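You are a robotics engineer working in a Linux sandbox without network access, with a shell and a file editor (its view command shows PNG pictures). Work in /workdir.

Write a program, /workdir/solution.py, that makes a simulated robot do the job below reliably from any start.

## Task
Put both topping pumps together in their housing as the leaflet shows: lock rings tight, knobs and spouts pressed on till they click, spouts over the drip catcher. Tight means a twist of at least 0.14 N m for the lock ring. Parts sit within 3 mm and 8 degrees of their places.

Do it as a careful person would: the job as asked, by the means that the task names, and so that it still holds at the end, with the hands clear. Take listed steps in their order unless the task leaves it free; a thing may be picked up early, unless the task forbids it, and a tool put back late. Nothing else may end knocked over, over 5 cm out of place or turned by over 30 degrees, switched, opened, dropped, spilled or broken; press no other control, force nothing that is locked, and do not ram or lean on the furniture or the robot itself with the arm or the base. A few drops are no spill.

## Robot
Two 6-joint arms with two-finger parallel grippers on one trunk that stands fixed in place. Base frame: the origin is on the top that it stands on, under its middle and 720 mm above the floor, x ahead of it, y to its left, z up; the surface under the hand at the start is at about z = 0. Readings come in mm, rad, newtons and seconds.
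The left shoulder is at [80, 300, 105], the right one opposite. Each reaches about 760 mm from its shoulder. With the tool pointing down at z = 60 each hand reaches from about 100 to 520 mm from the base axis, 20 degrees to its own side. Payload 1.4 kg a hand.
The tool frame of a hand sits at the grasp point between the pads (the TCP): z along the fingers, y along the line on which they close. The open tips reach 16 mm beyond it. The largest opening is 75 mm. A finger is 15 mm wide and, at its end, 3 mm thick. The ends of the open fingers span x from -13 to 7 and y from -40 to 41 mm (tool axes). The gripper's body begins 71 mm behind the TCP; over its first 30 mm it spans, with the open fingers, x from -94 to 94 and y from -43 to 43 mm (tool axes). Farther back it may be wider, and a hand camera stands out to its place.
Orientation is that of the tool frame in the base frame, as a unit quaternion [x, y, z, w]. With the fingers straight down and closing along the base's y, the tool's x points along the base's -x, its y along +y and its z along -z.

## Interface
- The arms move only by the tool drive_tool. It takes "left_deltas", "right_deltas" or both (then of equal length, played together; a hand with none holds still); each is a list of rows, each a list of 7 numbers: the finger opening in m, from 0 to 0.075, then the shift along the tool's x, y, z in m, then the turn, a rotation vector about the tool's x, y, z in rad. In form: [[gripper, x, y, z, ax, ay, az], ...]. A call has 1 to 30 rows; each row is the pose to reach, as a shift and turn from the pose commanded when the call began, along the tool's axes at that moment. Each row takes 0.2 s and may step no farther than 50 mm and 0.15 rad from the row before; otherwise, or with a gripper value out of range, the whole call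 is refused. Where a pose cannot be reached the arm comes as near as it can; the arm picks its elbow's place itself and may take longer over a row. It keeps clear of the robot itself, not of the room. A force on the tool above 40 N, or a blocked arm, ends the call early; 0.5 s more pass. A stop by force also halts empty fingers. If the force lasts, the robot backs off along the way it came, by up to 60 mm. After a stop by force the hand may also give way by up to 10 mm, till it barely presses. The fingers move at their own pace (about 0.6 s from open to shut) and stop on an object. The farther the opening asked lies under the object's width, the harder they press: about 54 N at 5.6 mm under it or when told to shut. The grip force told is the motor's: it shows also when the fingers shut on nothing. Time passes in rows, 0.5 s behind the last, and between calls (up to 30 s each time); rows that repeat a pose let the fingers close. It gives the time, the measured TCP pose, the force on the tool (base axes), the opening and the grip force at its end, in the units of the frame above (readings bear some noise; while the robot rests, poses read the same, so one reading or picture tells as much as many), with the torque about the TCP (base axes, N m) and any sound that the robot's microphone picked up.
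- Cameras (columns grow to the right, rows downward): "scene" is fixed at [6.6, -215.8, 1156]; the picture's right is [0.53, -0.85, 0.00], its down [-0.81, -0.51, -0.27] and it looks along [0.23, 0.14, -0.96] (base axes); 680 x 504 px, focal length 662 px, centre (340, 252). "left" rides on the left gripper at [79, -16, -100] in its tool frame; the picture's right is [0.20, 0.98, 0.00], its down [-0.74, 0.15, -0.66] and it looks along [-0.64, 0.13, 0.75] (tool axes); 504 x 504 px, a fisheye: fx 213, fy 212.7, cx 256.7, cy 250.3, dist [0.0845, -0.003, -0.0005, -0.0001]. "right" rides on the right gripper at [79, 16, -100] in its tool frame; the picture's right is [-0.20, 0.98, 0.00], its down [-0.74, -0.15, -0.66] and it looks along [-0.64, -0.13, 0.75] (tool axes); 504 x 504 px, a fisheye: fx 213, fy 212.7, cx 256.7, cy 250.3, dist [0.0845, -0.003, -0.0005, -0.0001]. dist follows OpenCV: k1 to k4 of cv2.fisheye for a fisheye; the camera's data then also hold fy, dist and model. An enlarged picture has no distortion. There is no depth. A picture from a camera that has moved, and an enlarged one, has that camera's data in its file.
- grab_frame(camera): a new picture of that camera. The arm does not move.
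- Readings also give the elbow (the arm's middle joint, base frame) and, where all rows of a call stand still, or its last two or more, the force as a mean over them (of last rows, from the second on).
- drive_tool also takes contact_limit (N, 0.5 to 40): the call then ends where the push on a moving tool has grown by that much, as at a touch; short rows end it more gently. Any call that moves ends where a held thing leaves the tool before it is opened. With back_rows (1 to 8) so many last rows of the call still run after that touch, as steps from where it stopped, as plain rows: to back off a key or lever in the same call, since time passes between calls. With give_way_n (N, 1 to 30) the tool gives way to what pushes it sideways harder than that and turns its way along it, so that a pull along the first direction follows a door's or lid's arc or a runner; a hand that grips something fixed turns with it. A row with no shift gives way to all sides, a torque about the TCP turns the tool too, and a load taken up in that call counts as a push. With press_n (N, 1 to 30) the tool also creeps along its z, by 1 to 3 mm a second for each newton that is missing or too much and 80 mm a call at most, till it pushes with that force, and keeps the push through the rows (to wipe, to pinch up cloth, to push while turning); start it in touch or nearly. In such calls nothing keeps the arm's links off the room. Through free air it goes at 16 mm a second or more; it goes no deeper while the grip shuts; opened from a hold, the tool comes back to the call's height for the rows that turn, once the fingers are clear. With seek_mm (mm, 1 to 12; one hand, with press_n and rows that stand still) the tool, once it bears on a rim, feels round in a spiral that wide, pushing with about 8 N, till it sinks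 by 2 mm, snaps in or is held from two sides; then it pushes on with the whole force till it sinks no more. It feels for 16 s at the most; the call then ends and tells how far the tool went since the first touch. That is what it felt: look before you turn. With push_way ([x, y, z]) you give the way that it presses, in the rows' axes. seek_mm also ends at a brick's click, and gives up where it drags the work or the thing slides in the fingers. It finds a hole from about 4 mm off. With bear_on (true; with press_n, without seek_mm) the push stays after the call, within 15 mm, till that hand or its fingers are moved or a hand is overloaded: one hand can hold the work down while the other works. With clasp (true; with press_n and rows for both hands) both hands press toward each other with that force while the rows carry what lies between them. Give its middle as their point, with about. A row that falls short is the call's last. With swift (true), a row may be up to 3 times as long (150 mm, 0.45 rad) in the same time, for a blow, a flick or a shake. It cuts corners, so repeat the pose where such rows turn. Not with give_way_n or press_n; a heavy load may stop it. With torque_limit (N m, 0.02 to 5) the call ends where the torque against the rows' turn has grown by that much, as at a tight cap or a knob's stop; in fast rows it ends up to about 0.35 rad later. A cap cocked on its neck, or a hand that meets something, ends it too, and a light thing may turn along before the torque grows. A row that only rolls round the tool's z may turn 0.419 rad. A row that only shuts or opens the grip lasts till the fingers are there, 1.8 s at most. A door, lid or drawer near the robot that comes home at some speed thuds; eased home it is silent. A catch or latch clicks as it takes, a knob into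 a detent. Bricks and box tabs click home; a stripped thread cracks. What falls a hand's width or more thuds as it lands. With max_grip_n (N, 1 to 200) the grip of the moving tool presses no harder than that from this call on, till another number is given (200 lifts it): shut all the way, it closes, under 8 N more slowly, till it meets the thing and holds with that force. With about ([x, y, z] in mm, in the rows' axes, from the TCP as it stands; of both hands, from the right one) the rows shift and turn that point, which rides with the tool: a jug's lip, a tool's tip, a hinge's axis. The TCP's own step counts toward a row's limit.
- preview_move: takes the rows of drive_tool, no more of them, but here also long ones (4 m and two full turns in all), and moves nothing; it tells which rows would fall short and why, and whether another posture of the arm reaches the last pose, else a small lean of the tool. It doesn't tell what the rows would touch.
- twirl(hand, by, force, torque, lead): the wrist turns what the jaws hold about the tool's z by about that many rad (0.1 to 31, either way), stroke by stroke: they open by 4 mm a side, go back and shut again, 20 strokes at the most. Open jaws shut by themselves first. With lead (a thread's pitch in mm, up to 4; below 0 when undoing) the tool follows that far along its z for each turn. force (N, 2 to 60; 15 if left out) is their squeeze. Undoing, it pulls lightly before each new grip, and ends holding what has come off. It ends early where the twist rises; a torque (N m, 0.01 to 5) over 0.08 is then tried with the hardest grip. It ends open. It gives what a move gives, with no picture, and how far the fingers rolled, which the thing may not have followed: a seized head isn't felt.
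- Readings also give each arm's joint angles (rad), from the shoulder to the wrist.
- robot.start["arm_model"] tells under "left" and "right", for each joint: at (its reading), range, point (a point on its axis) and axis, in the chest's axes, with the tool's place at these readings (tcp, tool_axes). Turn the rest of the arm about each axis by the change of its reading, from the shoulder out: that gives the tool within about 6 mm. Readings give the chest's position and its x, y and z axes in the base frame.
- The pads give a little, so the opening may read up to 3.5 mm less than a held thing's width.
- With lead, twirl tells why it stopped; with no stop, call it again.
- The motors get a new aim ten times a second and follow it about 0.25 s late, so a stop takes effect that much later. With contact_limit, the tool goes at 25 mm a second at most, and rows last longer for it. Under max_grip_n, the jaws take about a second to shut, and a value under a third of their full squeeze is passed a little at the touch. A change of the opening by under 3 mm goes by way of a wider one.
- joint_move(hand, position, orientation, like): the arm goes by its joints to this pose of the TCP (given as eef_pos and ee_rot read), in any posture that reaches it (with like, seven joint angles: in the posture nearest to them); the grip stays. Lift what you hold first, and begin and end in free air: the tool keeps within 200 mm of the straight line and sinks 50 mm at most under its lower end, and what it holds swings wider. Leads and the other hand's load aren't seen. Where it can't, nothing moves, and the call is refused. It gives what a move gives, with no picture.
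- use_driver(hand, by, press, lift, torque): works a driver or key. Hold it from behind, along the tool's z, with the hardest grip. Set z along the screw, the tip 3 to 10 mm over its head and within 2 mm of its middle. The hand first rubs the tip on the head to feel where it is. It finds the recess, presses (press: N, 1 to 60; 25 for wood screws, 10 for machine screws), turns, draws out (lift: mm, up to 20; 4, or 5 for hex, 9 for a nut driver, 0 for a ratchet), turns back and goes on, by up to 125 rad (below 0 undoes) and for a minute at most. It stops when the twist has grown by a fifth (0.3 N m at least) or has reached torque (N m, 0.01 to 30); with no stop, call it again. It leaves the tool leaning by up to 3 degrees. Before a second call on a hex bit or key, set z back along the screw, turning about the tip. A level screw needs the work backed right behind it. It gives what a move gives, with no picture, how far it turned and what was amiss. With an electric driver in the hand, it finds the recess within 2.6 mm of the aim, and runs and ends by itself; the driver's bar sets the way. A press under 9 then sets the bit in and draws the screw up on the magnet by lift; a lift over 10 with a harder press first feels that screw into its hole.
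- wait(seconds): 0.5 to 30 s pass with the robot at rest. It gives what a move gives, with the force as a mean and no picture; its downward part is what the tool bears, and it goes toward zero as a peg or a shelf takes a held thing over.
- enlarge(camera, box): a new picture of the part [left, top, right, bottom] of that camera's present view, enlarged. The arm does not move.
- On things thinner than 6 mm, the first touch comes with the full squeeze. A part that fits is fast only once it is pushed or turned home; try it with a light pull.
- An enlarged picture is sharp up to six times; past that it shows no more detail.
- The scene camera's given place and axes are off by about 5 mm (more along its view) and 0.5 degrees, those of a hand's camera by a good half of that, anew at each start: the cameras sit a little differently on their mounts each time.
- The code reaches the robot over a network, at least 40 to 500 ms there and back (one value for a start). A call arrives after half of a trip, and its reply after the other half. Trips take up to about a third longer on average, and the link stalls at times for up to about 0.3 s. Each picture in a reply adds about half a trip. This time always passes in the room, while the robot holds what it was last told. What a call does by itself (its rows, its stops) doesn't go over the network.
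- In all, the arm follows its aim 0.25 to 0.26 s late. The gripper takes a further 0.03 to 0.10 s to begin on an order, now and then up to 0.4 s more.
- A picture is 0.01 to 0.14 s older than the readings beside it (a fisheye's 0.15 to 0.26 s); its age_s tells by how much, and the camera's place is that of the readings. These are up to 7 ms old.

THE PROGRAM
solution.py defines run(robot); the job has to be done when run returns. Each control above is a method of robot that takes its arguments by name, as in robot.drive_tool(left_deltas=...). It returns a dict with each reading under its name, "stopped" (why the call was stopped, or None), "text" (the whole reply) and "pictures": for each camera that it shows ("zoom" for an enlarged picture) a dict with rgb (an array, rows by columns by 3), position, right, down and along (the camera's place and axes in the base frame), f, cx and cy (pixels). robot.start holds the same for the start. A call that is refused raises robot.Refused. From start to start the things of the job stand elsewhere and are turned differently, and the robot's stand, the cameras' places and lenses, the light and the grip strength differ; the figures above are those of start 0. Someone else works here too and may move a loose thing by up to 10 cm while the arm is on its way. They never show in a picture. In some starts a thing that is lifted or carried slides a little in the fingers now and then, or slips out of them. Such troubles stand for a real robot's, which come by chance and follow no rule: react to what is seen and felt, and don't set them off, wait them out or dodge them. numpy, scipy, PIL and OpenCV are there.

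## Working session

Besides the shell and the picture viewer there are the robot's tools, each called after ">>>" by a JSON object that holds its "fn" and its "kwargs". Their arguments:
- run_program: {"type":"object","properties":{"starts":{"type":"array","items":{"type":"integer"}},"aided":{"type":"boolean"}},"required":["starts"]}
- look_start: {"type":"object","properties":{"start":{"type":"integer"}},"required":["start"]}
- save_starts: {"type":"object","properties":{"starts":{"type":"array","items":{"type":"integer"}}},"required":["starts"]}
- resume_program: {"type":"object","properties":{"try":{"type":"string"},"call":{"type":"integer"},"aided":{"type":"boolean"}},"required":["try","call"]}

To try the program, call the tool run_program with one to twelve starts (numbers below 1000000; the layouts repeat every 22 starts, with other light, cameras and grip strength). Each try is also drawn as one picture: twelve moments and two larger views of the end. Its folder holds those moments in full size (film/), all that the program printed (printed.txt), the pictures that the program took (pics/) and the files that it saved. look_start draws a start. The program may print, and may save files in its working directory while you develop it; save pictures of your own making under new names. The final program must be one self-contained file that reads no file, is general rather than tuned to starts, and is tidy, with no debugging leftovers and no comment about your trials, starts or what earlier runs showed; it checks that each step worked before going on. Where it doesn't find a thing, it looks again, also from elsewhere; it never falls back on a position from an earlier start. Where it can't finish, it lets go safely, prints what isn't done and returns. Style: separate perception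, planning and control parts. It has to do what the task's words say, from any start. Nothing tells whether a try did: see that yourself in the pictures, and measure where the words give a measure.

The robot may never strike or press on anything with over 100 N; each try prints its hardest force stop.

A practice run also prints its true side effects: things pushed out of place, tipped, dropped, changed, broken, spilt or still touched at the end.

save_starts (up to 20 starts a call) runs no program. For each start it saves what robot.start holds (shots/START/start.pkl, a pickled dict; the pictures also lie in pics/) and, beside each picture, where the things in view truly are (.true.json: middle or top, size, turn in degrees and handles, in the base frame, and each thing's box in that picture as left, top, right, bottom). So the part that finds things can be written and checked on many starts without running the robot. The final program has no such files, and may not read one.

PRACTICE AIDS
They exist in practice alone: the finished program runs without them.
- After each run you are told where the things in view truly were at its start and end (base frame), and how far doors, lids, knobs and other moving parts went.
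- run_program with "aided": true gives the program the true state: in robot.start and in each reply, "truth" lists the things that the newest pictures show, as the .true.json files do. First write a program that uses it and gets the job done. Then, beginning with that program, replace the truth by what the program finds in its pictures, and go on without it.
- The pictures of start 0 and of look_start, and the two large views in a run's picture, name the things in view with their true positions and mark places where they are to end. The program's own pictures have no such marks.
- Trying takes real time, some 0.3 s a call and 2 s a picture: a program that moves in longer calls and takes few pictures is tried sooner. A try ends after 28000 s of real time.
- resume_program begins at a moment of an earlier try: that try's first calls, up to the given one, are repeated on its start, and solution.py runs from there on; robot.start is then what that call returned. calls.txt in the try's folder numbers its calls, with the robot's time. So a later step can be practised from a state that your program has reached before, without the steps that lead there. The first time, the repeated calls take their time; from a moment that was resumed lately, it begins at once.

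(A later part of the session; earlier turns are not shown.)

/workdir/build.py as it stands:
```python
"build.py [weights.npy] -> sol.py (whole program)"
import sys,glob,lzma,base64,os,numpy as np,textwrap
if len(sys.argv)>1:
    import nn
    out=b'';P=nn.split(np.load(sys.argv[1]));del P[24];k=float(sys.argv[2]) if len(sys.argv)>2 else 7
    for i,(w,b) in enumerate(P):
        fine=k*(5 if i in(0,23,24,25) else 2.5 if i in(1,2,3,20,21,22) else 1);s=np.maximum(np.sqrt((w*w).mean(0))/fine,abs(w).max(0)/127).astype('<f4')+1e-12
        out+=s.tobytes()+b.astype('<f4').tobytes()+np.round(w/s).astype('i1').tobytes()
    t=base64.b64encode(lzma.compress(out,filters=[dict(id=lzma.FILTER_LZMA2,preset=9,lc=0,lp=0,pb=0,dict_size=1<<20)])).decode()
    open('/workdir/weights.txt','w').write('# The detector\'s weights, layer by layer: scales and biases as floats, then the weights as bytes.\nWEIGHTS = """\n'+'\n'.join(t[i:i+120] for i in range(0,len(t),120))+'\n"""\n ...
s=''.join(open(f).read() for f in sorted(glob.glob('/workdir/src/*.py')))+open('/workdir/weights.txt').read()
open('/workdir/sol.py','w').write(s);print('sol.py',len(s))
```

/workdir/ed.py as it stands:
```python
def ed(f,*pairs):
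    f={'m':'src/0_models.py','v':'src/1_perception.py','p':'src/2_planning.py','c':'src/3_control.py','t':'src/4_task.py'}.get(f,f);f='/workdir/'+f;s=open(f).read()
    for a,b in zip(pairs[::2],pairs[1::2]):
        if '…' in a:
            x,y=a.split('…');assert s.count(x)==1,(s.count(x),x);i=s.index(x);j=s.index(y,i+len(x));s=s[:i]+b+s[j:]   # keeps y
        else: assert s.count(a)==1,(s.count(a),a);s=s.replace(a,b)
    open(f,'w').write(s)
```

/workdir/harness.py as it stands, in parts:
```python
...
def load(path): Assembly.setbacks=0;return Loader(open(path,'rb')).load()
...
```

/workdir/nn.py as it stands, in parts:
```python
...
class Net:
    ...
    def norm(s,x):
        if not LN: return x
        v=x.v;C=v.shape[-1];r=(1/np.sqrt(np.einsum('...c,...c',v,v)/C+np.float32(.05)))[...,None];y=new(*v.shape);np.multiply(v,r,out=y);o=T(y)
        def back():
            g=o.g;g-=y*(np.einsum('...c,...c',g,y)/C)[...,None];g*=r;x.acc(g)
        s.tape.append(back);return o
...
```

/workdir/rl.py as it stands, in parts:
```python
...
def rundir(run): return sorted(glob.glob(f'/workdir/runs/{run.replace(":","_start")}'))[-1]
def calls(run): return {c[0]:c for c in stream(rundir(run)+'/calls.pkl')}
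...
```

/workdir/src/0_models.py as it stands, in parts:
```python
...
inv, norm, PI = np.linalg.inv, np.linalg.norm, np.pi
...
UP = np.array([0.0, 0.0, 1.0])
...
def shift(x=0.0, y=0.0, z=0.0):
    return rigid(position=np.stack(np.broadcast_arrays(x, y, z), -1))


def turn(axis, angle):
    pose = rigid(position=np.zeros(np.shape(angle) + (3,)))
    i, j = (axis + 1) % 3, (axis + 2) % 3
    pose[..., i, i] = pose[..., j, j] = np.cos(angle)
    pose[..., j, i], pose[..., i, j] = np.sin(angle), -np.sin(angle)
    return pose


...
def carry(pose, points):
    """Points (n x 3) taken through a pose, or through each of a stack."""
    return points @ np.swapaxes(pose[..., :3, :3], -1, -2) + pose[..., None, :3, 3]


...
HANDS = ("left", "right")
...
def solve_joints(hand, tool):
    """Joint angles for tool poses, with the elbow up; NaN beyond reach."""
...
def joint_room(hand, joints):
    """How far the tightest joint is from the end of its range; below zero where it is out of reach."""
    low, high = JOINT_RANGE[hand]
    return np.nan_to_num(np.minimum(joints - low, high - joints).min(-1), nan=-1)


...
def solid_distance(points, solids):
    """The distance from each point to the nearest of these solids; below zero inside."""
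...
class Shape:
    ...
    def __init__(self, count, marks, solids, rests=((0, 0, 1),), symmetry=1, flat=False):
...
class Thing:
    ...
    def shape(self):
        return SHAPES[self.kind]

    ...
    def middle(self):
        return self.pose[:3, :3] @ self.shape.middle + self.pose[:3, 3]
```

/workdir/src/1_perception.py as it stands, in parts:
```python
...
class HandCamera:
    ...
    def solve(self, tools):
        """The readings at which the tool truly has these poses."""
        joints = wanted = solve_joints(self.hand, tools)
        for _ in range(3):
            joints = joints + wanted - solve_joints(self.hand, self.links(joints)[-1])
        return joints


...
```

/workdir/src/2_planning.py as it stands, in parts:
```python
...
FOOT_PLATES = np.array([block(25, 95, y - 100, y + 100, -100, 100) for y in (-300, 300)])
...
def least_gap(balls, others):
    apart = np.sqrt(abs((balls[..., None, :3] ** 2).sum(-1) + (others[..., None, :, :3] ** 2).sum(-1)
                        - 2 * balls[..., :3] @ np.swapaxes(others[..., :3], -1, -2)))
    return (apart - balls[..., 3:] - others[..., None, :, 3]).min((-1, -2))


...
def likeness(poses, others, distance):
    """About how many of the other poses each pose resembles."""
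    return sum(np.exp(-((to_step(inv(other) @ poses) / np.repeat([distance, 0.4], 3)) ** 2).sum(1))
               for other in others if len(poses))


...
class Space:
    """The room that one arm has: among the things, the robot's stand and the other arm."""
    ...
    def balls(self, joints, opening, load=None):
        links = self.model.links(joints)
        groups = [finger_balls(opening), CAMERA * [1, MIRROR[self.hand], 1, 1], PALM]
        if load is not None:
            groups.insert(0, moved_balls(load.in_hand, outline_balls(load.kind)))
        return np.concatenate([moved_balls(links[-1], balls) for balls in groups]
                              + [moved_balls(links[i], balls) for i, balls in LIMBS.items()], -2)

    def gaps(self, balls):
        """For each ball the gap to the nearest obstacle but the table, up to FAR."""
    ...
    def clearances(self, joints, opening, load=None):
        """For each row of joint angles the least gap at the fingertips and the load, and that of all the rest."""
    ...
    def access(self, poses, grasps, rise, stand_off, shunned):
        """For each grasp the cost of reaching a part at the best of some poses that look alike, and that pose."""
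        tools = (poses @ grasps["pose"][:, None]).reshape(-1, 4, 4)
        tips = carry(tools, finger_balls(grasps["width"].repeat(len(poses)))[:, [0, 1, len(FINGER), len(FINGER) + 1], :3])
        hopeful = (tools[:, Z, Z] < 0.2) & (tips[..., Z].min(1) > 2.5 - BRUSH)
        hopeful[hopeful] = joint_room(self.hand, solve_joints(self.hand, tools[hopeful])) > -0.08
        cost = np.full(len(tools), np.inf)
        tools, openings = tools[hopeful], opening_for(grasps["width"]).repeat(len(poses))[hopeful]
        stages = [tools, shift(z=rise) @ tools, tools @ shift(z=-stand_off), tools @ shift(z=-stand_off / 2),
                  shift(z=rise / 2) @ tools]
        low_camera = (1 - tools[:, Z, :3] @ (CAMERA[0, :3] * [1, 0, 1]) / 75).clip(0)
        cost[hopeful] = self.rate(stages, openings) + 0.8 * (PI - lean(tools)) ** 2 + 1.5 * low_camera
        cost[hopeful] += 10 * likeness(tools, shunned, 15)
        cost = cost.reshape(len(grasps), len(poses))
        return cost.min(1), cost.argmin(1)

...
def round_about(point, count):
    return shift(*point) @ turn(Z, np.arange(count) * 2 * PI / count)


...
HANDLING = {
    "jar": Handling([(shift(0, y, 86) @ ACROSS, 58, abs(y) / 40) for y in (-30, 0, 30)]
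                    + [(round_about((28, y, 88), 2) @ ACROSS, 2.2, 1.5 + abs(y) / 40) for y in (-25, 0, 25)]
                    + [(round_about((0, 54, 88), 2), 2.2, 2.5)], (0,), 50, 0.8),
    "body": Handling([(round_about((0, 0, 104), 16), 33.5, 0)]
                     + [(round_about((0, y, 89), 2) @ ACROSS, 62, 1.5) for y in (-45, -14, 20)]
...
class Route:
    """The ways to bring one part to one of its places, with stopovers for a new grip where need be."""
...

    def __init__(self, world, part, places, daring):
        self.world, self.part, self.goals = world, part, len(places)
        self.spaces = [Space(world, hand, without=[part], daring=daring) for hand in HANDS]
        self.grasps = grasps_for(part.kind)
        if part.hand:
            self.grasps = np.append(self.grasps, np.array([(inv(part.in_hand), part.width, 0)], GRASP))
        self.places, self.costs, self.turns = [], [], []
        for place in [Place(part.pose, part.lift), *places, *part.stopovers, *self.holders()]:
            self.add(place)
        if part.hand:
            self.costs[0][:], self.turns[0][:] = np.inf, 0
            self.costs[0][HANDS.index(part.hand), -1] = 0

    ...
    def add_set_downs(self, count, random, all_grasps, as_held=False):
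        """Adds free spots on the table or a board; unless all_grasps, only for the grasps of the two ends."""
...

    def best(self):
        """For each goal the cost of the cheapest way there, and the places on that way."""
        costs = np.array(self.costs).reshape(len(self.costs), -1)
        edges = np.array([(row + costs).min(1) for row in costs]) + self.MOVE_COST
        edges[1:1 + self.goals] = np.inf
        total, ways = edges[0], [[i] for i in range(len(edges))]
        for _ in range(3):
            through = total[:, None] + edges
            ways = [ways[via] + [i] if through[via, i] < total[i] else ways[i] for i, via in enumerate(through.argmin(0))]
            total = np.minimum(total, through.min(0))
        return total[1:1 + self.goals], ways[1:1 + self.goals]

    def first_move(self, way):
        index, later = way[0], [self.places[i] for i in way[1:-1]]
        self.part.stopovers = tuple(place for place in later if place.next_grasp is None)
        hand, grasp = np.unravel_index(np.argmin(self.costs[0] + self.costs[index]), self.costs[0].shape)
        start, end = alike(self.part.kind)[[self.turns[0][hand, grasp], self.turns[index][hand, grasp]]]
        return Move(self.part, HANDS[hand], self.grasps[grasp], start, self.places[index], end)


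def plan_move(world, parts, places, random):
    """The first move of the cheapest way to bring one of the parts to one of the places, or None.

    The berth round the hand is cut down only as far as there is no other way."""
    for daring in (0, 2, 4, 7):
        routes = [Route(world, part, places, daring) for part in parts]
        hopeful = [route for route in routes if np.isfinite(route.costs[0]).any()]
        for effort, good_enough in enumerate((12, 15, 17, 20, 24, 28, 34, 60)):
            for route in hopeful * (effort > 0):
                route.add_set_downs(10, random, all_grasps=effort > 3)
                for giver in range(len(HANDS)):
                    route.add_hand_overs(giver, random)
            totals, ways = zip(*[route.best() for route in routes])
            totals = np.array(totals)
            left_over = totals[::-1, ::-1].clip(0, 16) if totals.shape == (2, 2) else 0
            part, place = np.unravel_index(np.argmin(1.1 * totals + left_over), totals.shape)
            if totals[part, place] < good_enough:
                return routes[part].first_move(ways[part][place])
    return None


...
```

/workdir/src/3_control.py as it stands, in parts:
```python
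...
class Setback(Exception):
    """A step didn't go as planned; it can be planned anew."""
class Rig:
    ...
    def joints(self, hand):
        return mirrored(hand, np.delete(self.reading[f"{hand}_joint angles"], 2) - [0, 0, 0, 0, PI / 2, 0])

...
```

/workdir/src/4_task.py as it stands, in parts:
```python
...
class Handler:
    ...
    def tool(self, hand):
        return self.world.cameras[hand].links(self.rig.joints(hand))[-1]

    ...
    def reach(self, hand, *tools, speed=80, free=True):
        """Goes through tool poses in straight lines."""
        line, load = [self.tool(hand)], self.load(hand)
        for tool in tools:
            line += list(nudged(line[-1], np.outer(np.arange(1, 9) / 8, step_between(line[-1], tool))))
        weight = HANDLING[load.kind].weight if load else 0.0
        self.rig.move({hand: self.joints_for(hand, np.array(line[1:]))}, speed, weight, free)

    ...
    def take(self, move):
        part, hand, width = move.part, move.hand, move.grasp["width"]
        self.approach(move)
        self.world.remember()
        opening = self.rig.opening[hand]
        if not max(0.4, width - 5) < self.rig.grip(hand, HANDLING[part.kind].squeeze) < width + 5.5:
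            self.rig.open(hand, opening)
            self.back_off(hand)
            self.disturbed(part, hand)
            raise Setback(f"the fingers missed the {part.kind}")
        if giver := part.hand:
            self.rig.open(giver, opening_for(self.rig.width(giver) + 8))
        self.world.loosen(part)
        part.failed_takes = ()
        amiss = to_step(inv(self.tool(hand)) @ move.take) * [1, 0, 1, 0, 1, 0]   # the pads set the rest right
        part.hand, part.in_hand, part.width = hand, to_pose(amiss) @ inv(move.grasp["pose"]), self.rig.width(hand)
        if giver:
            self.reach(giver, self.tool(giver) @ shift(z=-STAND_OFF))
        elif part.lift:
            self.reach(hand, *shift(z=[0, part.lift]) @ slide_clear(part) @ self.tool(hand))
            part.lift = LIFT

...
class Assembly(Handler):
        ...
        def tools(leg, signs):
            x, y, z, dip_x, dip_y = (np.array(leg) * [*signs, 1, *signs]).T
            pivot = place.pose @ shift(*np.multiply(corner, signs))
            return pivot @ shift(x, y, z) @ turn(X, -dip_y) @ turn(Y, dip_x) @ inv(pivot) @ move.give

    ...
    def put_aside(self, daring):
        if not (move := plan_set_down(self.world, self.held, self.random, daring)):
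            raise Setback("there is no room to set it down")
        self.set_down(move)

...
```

```bash
cd /workdir; cat > t_ball.py <<'E'
from rl import *
import harness;from sol import *
np.set_printoptions(suppress=True,precision=1,linewidth=200)
for r,ck,at in (('020:111',197,(131,-318)),('020:131',173,(61,180))):
    J=harness.load(rundir(r)+f'/ck{ck}.pkl');w=J.world;ball=min(w.all('ball'),key=lambda t:norm(t.middle[:2]-at))
    print([(t.kind,t.middle.round().tolist()) for t in w.things if norm(t.middle-ball.middle)<200])
    for hand in HANDS:
        sp=Space(w,hand,without=[ball]);G=np.mgrid[0:360:7.5,-52:45:4,-10:11:10].reshape(3,-1).T;a=np.radians(G)
        T=shift(*ball.middle)@turn(Z,a[:,0])@turn(Y,a[:,1])@POINTING_DOWN@turn(X,a[:,2])@shift(z=-12)
        ok=(joint_room(hand,solve_joints(hand,T))>.06)&(joint_room(hand,solve_joints(hand,T@shift(z=-55)))>.06);G,T=G[ok],T[ok]
        g=np.min([sp.clearances(sp.model.solve(t),np.full(len(T),27.)) for t in (T,T@shift(z=-55),T@shift(z=-27),shift(z=45)@T)],0);q=sp.model.solve(T)
        for roll in (0,10):
          for i in [i for i in np.argsort(-g[1]) if abs(G[i,2])==roll and g[0,i]>-2][:2]:
            b=sp.balls(q[i],27.);k=sp.gaps(b[:-2]).argmin();print(hand,G[i],g[:,i],'room %.2f'%joint_room(hand,q[i]),q[i],'ball',k,carry(inv(T[i]),b[k:k+1,:3])[0].round(),'self %.1f'%(least_gap(b[:-LIMB_BALLS],b[-8:])+5))
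    if r[-2:]=='31':
        C=calls(r);J.rig.reading=C[197][3];print('q',J.rig.joints('right'),J.rig.joints('left'));b=Space(w,'right').balls(J.rig.joints('right'),43.);print(b[-LIMB_BALLS-3:].round().tolist(),b[44].round())
E
python3 t_ball.py
```

```text
[('ball', [131.0, -318.0, 8.0]), ('plunger', [67.0, -417.0, 42.0]), ('red knob', [43.0, -171.0, 12.0]), ('spout', [139.0, -155.0, 8.0])]
right [315.  40.   0.] [ -2.  -17.3] room 0.37 [-0.6  0.3  2.4  1.2 -0.1  0.2] ball 20 [-85.  26. -58.] self -15.2
right [322.5  44.    0. ] [ -0.1 -17.5] room 0.34 [-0.5  0.4  2.3  1.2 -0.1  0.1] ball 47 [-82.   0. -78.] self -15.0
right [315.  28.  10.] [-1.  -5.8] room 0.41 [-0.4  0.1  2.4  1.1 -0.   0.4] ball 17 [-60.  26. -54.] self -4.3
right [315.  24.  10.] [-1.2 -6.2] room 0.42 [-0.4 -0.   2.5  1.1  0.   0.4] ball 42 [  86.   17. -108.] self -3.0
[('ball', [61.0, 180.0, 8.0]), ('spring', [66.0, 109.0, 35.0])]
left [277.5  16.    0. ] [ -1.2 -11.8] room 0.46 [-1.5 -0.   2.4  1.1  0.  -0. ] ball 50 [-56.  -0. -78.] self -11.8
left [277.5  24.    0. ] [ -1.3 -13.2] room 0.39 [-1.5  0.1  2.3  1.1  0.  -0. ] ball 50 [-56.  -0. -78.] self -5.3
left [270.  24.  10.] [ -0.4 -13.3] room 0.38 [-1.4  0.2  2.3  1.2  0.1  0.2] ball 53 [-31.  -0. -78.] self -9.5
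left [262.5  24.   10. ] [ -0.6 -13.3] room 0.37 [-1.5  0.2  2.3  1.2  0.1  0.2] ball 53 [-31.  -0. -78.] self -8.3
right [ 97.5 -44.    0. ] [ -1.3 -12.6] room 1.13 [ 1.6  0.4  1.9 -0.  -0.1 -0.1] ball 56 [ -6.  -0. -78.] self 121.9
right [ 97.5 -48.    0. ] [ -0.8 -17. ] room 1.04 [ 1.6  0.4  2.  -0.1 -0.1 -0.1] ball 56 [ -6.  -0. -78.] self 121.8
right [ 90. -40. -10.] [-1.6 -6. ] room 1.22 [ 1.5  0.4  1.8  0.1 -0.2 -0. ] ball 56 [ -6.  -0. -78.] self 121.3
right [ 90. -44. -10.] [ -0.8 -11.5] room 1.13 [ 1.5  0.4  1.9 -0.  -0.2 -0. ] ball 56 [ -6.  -0. -78.] self 121.9
q [ 1.5  0.3  1.8  0.3 -0.2 -0.3] [ 0.7  0.1  1.9  1.1  1.  -0.8]
[[78.0, 120.0, 162.0, 36.0], [82.0, 102.0, 186.0, 36.0], [87.0, 85.0, 210.0, 36.0], [87.0, 125.0, 234.0, 39.0], [88.0, 153.0, 254.0, 41.0], [85.0, 99.0, 269.0, 42.0], [83.0, 45.0, 268.0, 46.0], [81.0, 8.0, 292.0, 42.0], [79.0, -26.0, 314.0, 42.0], [77.0, -59.0, 336.0, 42.0], [75.0, -93.0, 358.0, 42.0], [72.0, -141.0, 384.0, 58.0], [71.0, -192.0, 352.0, 60.0], [71.0, -213.0, 296.0, 44.0], [72.0, -228.0, 254.0, 44.0], [72.0, -244.0, 212.0, 44.0], [72.0, -261.0, 165.0, 52.0]] [ 84.  58. 124.  18.]
```

```bash
cd /workdir; sed -i 's/without=\[ball\]/without=[t for t in w.things if not t.shape.flat and not t.fitted]/; s/G,T=G\[ok\],T\[ok\]/G,T=G[ok],T[ok];print(len(G))/; s/if r\[-2:\]==.31.:/if 0:/' t_ball.py; python3 t_ball.py
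```

```text
[('ball', [131.0, -318.0, 8.0]), ('plunger', [67.0, -417.0, 42.0]), ('red knob', [43.0, -171.0, 12.0]), ('spout', [139.0, -155.0, 8.0])]
180
1638
right [315.  40.   0.] [ -2.  -17.3] room 0.37 [-0.6  0.3  2.4  1.2 -0.1  0.2] ball 20 [-85.  26. -58.] self -15.2
right [322.5  44.    0. ] [ -0.1 -17.5] room 0.34 [-0.5  0.4  2.3  1.2 -0.1  0.1] ball 47 [-82.   0. -78.] self -15.0
right [315.  28.  10.] [-1.  -5.8] room 0.41 [-0.4  0.1  2.4  1.1 -0.   0.4] ball 17 [-60.  26. -54.] self -4.3
right [315.  24.  10.] [-1.2 -6.2] room 0.42 [-0.4 -0.   2.5  1.1  0.   0.4] ball 42 [  86.   17. -108.] self -3.0
[('ball', [61.0, 180.0, 8.0]), ('spring', [66.0, 109.0, 35.0])]
1990
left [277.5  24.    0. ] [-1.3 -5.3] room 0.39 [-1.5  0.1  2.3  1.1  0.  -0. ] ball 63 [-125.   -2. -166.] self -5.3
left [277.5  28.    0. ] [-1.3 -6. ] room 0.35 [-1.5  0.2  2.2  1.2  0.  -0. ] ball 63 [-125.   -2. -166.] self -1.0
left [270.  32.  10.] [-0.6 -2.7] room 0.30 [-1.4  0.3  2.2  1.2  0.1  0.1] ball 1 [ 4. 15. 14.] self 0.5
left [270.  28.  10.] [-0.5 -4.8] room 0.34 [-1.4  0.2  2.2  1.2  0.1  0.2] ball 1 [ 4. 15. 14.] self -4.8
1023
right [ 97.5 -44.    0. ] [-1.3 -7.3] room 1.13 [ 1.6  0.4  1.9 -0.  -0.1 -0.1] ball 42 [  86.   17. -108.] self 121.9
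right [ 97.5 -48.    0. ] [ -0.8 -10.1] room 1.04 [ 1.6  0.4  2.  -0.1 -0.1 -0.1] ball 42 [  86.   17. -108.] self 121.8
right [ 90. -40. -10.] [-1.6 -3. ] room 1.22 [ 1.5  0.4  1.8  0.1 -0.2 -0. ] ball 11 [-36.  19. -25.] self 121.3
right [ 90. -44. -10.] [-0.8 -5.4] room 1.13 [ 1.5  0.4  1.9 -0.  -0.2 -0. ] ball 42 [  86.   17. -108.] self 121.9
```

```bash
cd /workdir; sed -i 's/shift(z=45)/shift(z=12)/; s/and g\[0,i\]>-2\]\[:2\]/and g[0,i]>-3][:2]/' t_ball.py; python3 t_ball.py; sed -i 's/without=\[t for t in w.things if not t.shape.flat and not t.fitted\]/without=[ball]/' t_ball.py; python3 t_ball.py
```

```text
[('ball', [131.0, -318.0, 8.0]), ('plunger', [67.0, -417.0, 42.0]), ('red knob', [43.0, -171.0, 12.0]), ('spout', [139.0, -155.0, 8.0])]
180
left [225. -52.   0.] [  1.9 -23.1] room 0.53 [-1.3  1.2  0.6  0.8  0.8  0.8] ball 41 [-85. -26. -58.] self 108.4
left [232.5 -52.    0. ] [  1.9 -27.2] room 0.83 [-1.3  1.   0.9  0.6  0.7  0.7] ball 42 [  86.  -17. -108.] self 116.2
left [30. 40. 10.] [  0.3 -15.3] room 0.14 [-1.2  1.2  0.6  1.   0.7 -1.9] ball 48 [-82.  31. -78.] self 104.2
left [247.5 -52.   10. ] [  0.3 -16.5] room 0.85 [-1.3  1.   0.9  0.5  0.7  0.5] ball 41 [-85. -25. -58.] self 117.5
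1638
right [285.  36.   0.] [ 2.4 -4.9] room 0.42 [-1.   0.1  2.5  1.1 -0.2  0.3] ball 40 [ -4. -26. -54.] self -3.4
right [285.  32.   0.] [ 2.6 -5.7] room 0.43 [-1.   0.   2.5  1.1 -0.2  0.3] ball 40 [ -4. -26. -54.] self -2.2
right [300.  20.  10.] [0.8 3.1] room 0.43 [-0.5 -0.1  2.5  1.1 -0.   0.5] ball 42 [  86.   17. -108.] self 11.3
right [300.  16.  10.] [1.  2.6] room 0.44 [-0.5 -0.2  2.5  1.1  0.   0.5] ball 42 [  86.   17. -108.] self 14.6
[('ball', [61.0, 180.0, 8.0]), ('spring', [66.0, 109.0, 35.0])]
1990
left [277.5  24.    0. ] [-1.3 -5.6] room 0.39 [-1.5  0.1  2.3  1.1  0.  -0. ] ball 63 [-125.   -2. -166.] self -5.3
left [277.5  28.    0. ] [-1.3 -6. ] room 0.35 [-1.5  0.2  2.2  1.2  0.  -0. ] ball 63 [-125.   -2. -166.] self -1.0
left [277.5  32.   10. ] [-2.6  0.7] room 0.31 [-1.3  0.3  2.2  1.2  0.1  0.1] ball 1 [ 4. 15. 14.] self 0.7
left [270.  32.  10.] [-0.6 -2.7] room 0.30 [-1.4  0.3  2.2  1.2  0.1  0.1] ball 1 [ 4. 15. 14.] self 0.5
1023
right [105. -48.   0.] [-2.8 -2. ] room 1.06 [ 1.5  0.4  2.  -0.1 -0.2 -0.2] ball 21 [ -5. -15.  14.] self 122.0
right [ 97.5 -40.    0. ] [-2.6 -6.4] room 1.22 [ 1.6  0.4  1.8  0.1 -0.1 -0.1] ball 32 [-36. -20. -25.] self 121.2
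right [ 97.5 -48.  -10. ] [-2.8 -1.3] room 1.08 [ 1.5  0.4  2.  -0.1 -0.3 -0.2] ball 21 [ -5. -15.  14.] self 122.2
right [ 90. -40. -10.] [-1.6 -3. ] room 1.22 [ 1.5  0.4  1.8  0.1 -0.2 -0. ] ball 11 [-36.  19. -25.] self 121.3
[('ball', [131.0, -318.0, 8.0]), ('plunger', [67.0, -417.0, 42.0]), ('red knob', [43.0, -171.0, 12.0]), ('spout', [139.0, -155.0, 8.0])]
180
left [225. -52.   0.] [  1.9 -23.1] room 0.53 [-1.3  1.2  0.6  0.8  0.8  0.8] ball 41 [-85. -26. -58.] self 108.4
left [232.5 -52.    0. ] [  1.9 -27.2] room 0.83 [-1.3  1.   0.9  0.6  0.7  0.7] ball 42 [  86.  -17. -108.] self 116.2
left [30. 40. 10.] [  0.3 -15.3] room 0.14 [-1.2  1.2  0.6  1.   0.7 -1.9] ball 48 [-82.  31. -78.] self 104.2
left [247.5 -52.   10. ] [  0.3 -16.5] room 0.85 [-1.3  1.   0.9  0.5  0.7  0.5] ball 41 [-85. -25. -58.] self 117.5
1638
right [285.  36.   0.] [ 2.4 -4.9] room 0.42 [-1.   0.1  2.5  1.1 -0.2  0.3] ball 40 [ -4. -26. -54.] self -3.4
right [285.  32.   0.] [ 2.6 -5.7] room 0.43 [-1.   0.   2.5  1.1 -0.2  0.3] ball 40 [ -4. -26. -54.] self -2.2
right [300.  20.  10.] [0.8 3.1] room 0.43 [-0.5 -0.1  2.5  1.1 -0.   0.5] ball 42 [  86.   17. -108.] self 11.3
right [300.  16.  10.] [1.  2.6] room 0.44 [-0.5 -0.2  2.5  1.1  0.   0.5] ball 42 [  86.   17. -108.] self 14.6
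[('ball', [61.0, 180.0, 8.0]), ('spring', [66.0, 109.0, 35.0])]
1990
left [277.5  24.    0. ] [ -1.3 -13.2] room 0.39 [-1.5  0.1  2.3  1.1  0.  -0. ] ball 50 [-56.  -0. -78.] self -5.3
left [277.5  16.    0. ] [ -1.2 -13.8] room 0.46 [-1.5 -0.   2.4  1.1  0.  -0. ] ball 50 [-56.  -0. -78.] self -11.8
left [285.  16. -10.] [ -2.5 -11.9] room 0.44 [-1.6  0.   2.4  1.1 -0.1 -0.2] ball 50 [-56.  -0. -78.] self 4.3
left [255.  16.  10.] [ -2.9 -13.2] room 0.43 [-1.5  0.   2.4  1.1  0.1  0.3] ball 14 [-49.  23. -38.] self -11.0
1023
right [ 97.5 -40.    0. ] [-2.6 -7.1] room 1.22 [ 1.6  0.4  1.8  0.1 -0.1 -0.1] ball 56 [ -6.  -0. -78.] self 121.2
right [ 97.5 -44.    0. ] [ -1.3 -12.6] room 1.13 [ 1.6  0.4  1.9 -0.  -0.1 -0.1] ball 56 [ -6.  -0. -78.] self 121.9
right [ 90. -40. -10.] [-1.6 -6. ] room 1.22 [ 1.5  0.4  1.8  0.1 -0.2 -0. ] ball 56 [ -6.  -0. -78.] self 121.3
right [ 90. -36. -10.] [-3.  -6.6] room 1.30 [ 1.5  0.5  1.7  0.2 -0.2 -0. ] ball 11 [-36.  19. -25.] self 119.9
```

```bash
cd /workdir; sed -i 's/-10:11:10/-20:21:10/; s/in (0,10)/in (10,20)/; s/z=-12)/z=-13.3)/' t_ball.py; python3 t_ball.py
```

```text
[('ball', [131.0, -318.0, 8.0]), ('plunger', [67.0, -417.0, 42.0]), ('red knob', [43.0, -171.0, 12.0]), ('spout', [139.0, -155.0, 8.0])]
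378
left [30. 40. 10.] [  1.3 -14.3] room 0.14 [-1.2  1.2  0.6  1.   0.7 -1.9] ball 48 [-82.  31. -78.] self 104.1
left [247.5 -52.   10. ] [  1.1 -16. ] room 0.85 [-1.3  1.   0.9  0.5  0.7  0.5] ball 41 [-85. -25. -58.] self 117.5
left [262.5 -44.   20. ] [-0.6 -6.3] room 0.54 [-1.3  1.2  0.6  0.8  0.6  0.4] ball 38 [-60. -26. -54.] self 109.5
left [270. -40.  20.] [-0.6 -8. ] room 0.53 [-1.3  1.2  0.6  0.8  0.5  0.2] ball 49 [-56. -31. -78.] self 108.6
2636
right [300.  20.  10.] [2.1 3.4] room 0.43 [-0.5 -0.1  2.5  1.1 -0.   0.5] ball 42 [  86.   17. -108.] self 11.2
right [292.5  24.   10. ] [1.8 3.3] room 0.42 [-0.7 -0.   2.5  1.1 -0.1  0.5] ball 20 [-85.  26. -58.] self 14.0
right [315.  12.  20.] [0.1 5.9] room 0.42 [-0.2 -0.1  2.5  1.1  0.2  0.7] ball 20 [-85.  25. -58.] self 22.2
right [300.  16.  20.] [-0.1  5.6] room 0.40 [-0.4 -0.1  2.5  1.1  0.1  0.7] ball 22 [  5. -15.  14.] self 31.3
[('ball', [61.0, 180.0, 8.0]), ('spring', [66.0, 109.0, 35.0])]
3233
left [285.  16. -10.] [ -2.1 -10.6] room 0.43 [-1.6  0.   2.4  1.1 -0.1 -0.2] ball 50 [-56.  -0. -78.] self 4.3
left [270.  24.  10.] [  0.2 -12.1] room 0.37 [-1.4  0.2  2.3  1.2  0.1  0.2] ball 53 [-31.  -0. -78.] self -9.2
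left [255.  12.  20.] [-2.1 -9.4] room 0.41 [-1.3  0.   2.3  1.1  0.2  0.5] ball 50 [-56.  -0. -78.] self -2.1
left [262.5  16.   20. ] [ -0.2 -10.7] room 0.40 [-1.3  0.1  2.3  1.1  0.2  0.4] ball 50 [-56.  -0. -78.] self -8.3
1702
right [ 90. -36. -10.] [-2.2 -5.4] room 1.30 [ 1.5  0.5  1.7  0.2 -0.2 -0. ] ball 11 [-36.  19. -25.] self 119.9
right [ 90. -40. -10.] [-0.7 -5.7] room 1.22 [ 1.5  0.4  1.8  0.1 -0.2 -0. ] ball 56 [ -6.  -0. -78.] self 121.3
right [ 82.5 -40.  -20. ] [-0.7 -3.9] room 1.20 [ 1.5  0.4  1.9  0.1 -0.3  0. ] ball 56 [ -6.  -0. -78.] self 121.7
right [ 82.5 -36.  -20. ] [-1.3 -4.5] room 1.22 [ 1.5  0.5  1.8  0.2 -0.3  0. ] ball 11 [-36.  19. -25.] self 120.6
```

```bash
cd /workdir; cat > e.py <<'E'
from ed import ed
ed('p','''    turns = round_about((0, 0, 0), shape.symmetry or 24)…@dataclass(eq=False)
class Place''','''    turns, tilts = round_about((0, 0, 0), shape.symmetry or 24), turn(Y, np.array([0, PI][:1 + (kind == "spring")]))
    if kind == "ball":
        tilts = turn(Y, np.radians([0, -12, 12, -22, 22, -31, 32, -39, -47]))[:, None] @ turn(X, np.radians([0, 10, -10, 19, -19]))
    middle = shift(z=shape.middle[Z])
    return (turns[:, None] @ middle @ tilts.reshape(-1, 4, 4) @ inv(middle)).reshape(-1, 4, 4)


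''',
'cost[hopeful] += 10 * likeness(tools, shunned, 15)','cost[hopeful] += 10 * likeness(tools, shunned, 15) + 2 * abs(tools[:, Z, Y]).clip(0, 0.35)',
'Place(part.pose, part.lift)','Place(part.pose, way_out(part)[Z])',
'''def plan_move(…    for daring in (0, 2, 4, 7):''','''def plan_move(world, parts, places, random):
    """The first move of the cheapest way to bring one of the parts to one of the places, or None.

    The berth round the hand is cut down only as far as there is no other way."""
''','''        routes = [Route(world, part, places, daring) for part in parts]
''','''        routes = [Route(world, part, places, daring) for part in parts]
        for route in routes * (daring > 2):
            if not route.part.hand and (hindrance := route.hindrance()):
                spots = [place.mouth for place in route.places[:1 + route.goals]]
                if move := plan_set_down(world, hindrance, random, daring, away_from=spots):
                    return move
''',
'''    def __init__(self, world, part, places, daring):
        self.world, self.part, self.goals = world, part, len(places)
        self.spaces = [Space(world, hand, without=[part], daring=daring) for hand in HANDS]''',
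'''    def __init__(self, world, part, places, daring, without=None):
        self.world, self.part, self.goals = world, part, len(places)
        self.spaces = [Space(world, hand, without=[part, without], daring=daring) for hand in HANDS]''',
'''    def best(self):''','''    def hindrance(self):
        """The loose thing that is most in the hand's way where the part lies or where it is to go, or None."""
        def ends(route):
            return min(route.costs[0].min(), 60) + min(np.min(route.costs[1:1 + route.goals]), 60)
        places = self.places[:1 + self.goals]
        costs = {thing: ends(Route(self.world, self.part, places[1:], self.spaces[0].daring, thing))
                 for thing in self.world.things if not (thing.fitted or thing.shape.flat or thing is self.part)
                 and min(norm(thing.middle - place.mouth) for place in places) < 150 + thing.shape.radius}
        costs[None] = ends(self) - self.MOVE_COST
        return min(costs, key=costs.get)

    def best(self):''',
'''def slide_clear(…def plan_stroke''','''def way_out(part):
    """How far a part is slid and then lifted to come free. By an arm's foot plate it could catch, and there is little room."""
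    hull = carry(part.pose, part.shape.hull)
    hull = hull[hull[:, Z] < max(25, hull[:, Z].min() + 1)]
    gap = solid_distance(hull, FOOT_PLATES).min()
    slides = 14 * round_about((0, 0, 0), 8)[:, :3, X] * (gap < 3)
    slide = max(slides, key=lambda slide: solid_distance(hull + slide, FOOT_PLATES).min())
    return slide + UP * (14 if gap < 40 and hull[:, Z].min() < 4 and HANDLING[part.kind].weight < 0.7 else part.lift)


def plan_set_down(world, part, random, daring, as_held=False, away_from=()):
    """A move that puts a part down anywhere safe, or None."""
    route = Route(world, part, [], daring)
    route.add_set_downs(40, random, False, as_held)
    costs = [(route.costs[0] + costs).min() + sum(max(0, 260 - norm(place.mouth - spot)) / 8 for spot in away_from)
             for place, costs in zip(route.places, route.costs)][1:]
    return route.first_move([1 + np.argmin(costs)]) if np.isfinite(costs).any() else None


''')
ed('t','''            self.reach(hand, *shift(z=[0, part.lift]) @ slide_clear(part) @ self.tool(hand))''','''            x, y, z = way_out(part)
            self.reach(hand, *shift(x, y, [0, z]) @ self.tool(hand))''',
'self.random, daring)):\n            raise Setback("there is no room to set','self.random, 2 * daring, as_held=daring > 1)):\n            raise Setback("there is no room to set')
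E
python3 e.py; python3 build.py ema.npy; (ONLY=ball python3 t_plan.py 019:89; ONLY=plunger,ring python3 t_plan.py 018:77) & ONLY=ball,spring python3 t_plan.py 019:109; wait; grep -h "plan <" /tmp/plan_89.txt /tmp/plan_109.txt /tmp/plan_77.txt| grep -v jar | cut -c12-160
```

```text
sol.py 514338
019:89 L1 
018:77 L11 PLUFAIL:the plun,the plun,the plun,the plun rin/26/32:t
019:109 L21 bal:t
  plan <ball left from [542. 203.   8.] to [353. -77. 148.] w16.0 g[-0.   0.  18.5] gz[ 0.  0. -1.] tilt 12/33> 1.3s
  plan <ball right from [ 131. -318.    8.] to [ 353. -181.  148.] w16.0 g[-0.   0.  21.3] gz[ 0.  0. -1.] tilt 24/22> 0.4s
  plan <ball left from [116.  88.   8.] to [366. 218. 148.] w16.0 g[-0.   0.  18.5] gz[ 0.  0. -1.] tilt 0/22> 1.2s
  plan <spring right from [ 65. 110.  36.] to [ 130. -109.    0.] w23.5 g[ 0.  0. 58.] gz[ 0.2  0.  -1. ] tilt 10/10> 12.8s
  plan <ball left from [ 60. 181.   8.] to [366. 115. 148.] w16.0 g[-0.   0.  21.3] gz[ 0.  0. -1.] tilt 32/22> 3.6s
  plan <spring left from [ 130. -110.   35.] to [366. 218. 118.] w23.5 g[ 0.  0. 58.] gz[ 0.3  0.  -0.9] tilt 20/20> 1.0s
  plan <spring left from [455. 266.  13.] to [366. 115. 118.] w23.5 g[ 5.5  0.  62.3] gz[-0.8  0.  -0.6] tilt 37/52> 0.2s
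  plan <ring left from [132. 523.   9.] to [366. 218. 134.] w46.0 g[-3.4  0.  18.4] gz[ 0.3  0.  -0.9] tilt 20/20> 0.5s
  plan <ring left from [ 255. -178.   18.] to [366. 115. 134.] w46.0 g[-5.   0.  17.7] gz[ 0.5  0.  -0.9] tilt 29/30> 0.2s
  plan <plunger right from [280.  69.  51.] to [ 345. -177.  104.] w10.0 g[ 0.  0. 70.] gz[ 0.3  0.  -0.9] tilt 20/20> 1.0s
  plan <ring left from [444. -44.   9.] to [345. -74. 134.] w46.0 g[-9.2  0.  18.2] gz[ 0.7  0.  -0.7] tilt 45/45> 1.2s
  plan <ring right from [ 441. -197.    9.] to [ 299. -341.    8.] w46.0 g[-2.3  0.  21.8] gz[ 0.2  0.  -1. ] tilt 10/10> 3.4s
  plan <ring right from [ 298. -342.   17.] to [ 345. -177.  134.] w46.0 g[-3.4  0.  18.4] gz[ 0.3  0.  -0.9] tilt 20/20> 0.2s
```

```bash
cd /workdir; tail -5 train3.log; cat ctl.txt; cat cfg.json; ps aux | grep -c "train.py"; ls -la *.npy
```

```text
23119s it 57338 heat 1.865 err 0.983 scale 0.126 aux 1.792 gn 158.8 w 293
23419s it 57835 heat 1.886 err 0.988 scale 0.127 aux 1.798 gn 155.9 w 294
23719s it 58492 heat 1.862 err 0.982 scale 0.126 aux 1.777 gn 162.3 w 294
24020s it 59207 heat 1.854 err 0.977 scale 0.126 aux 1.776 gn 161.3 w 294
24320s it 59781 heat 1.843 err 0.971 scale 0.125 aux 1.779 gn 160.3 w 294
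0.35 1
{"extra":"x_mix","patience":6,"skip":1}
3
-rw-r--r-- 1 agent agent 1683072 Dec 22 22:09 ema.npy
-rw-r--r-- 1 agent agent 1683072 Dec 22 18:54 ema_a.npy
-rw-r--r-- 1 agent agent 1672672 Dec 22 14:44 w1.npy
-rw-r--r-- 1 agent agent 1672672 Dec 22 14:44 w1_old.npy
-rw-r--r-- 1 agent agent 1683072 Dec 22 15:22 w2.npy
-rw-r--r-- 1 agent agent 1683072 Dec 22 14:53 w2_start.npy
-rw-r--r-- 1 agent agent 1683072 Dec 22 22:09 w3.npy
-rw-r--r-- 1 agent agent 1683072 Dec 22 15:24 w3_start.npy
```

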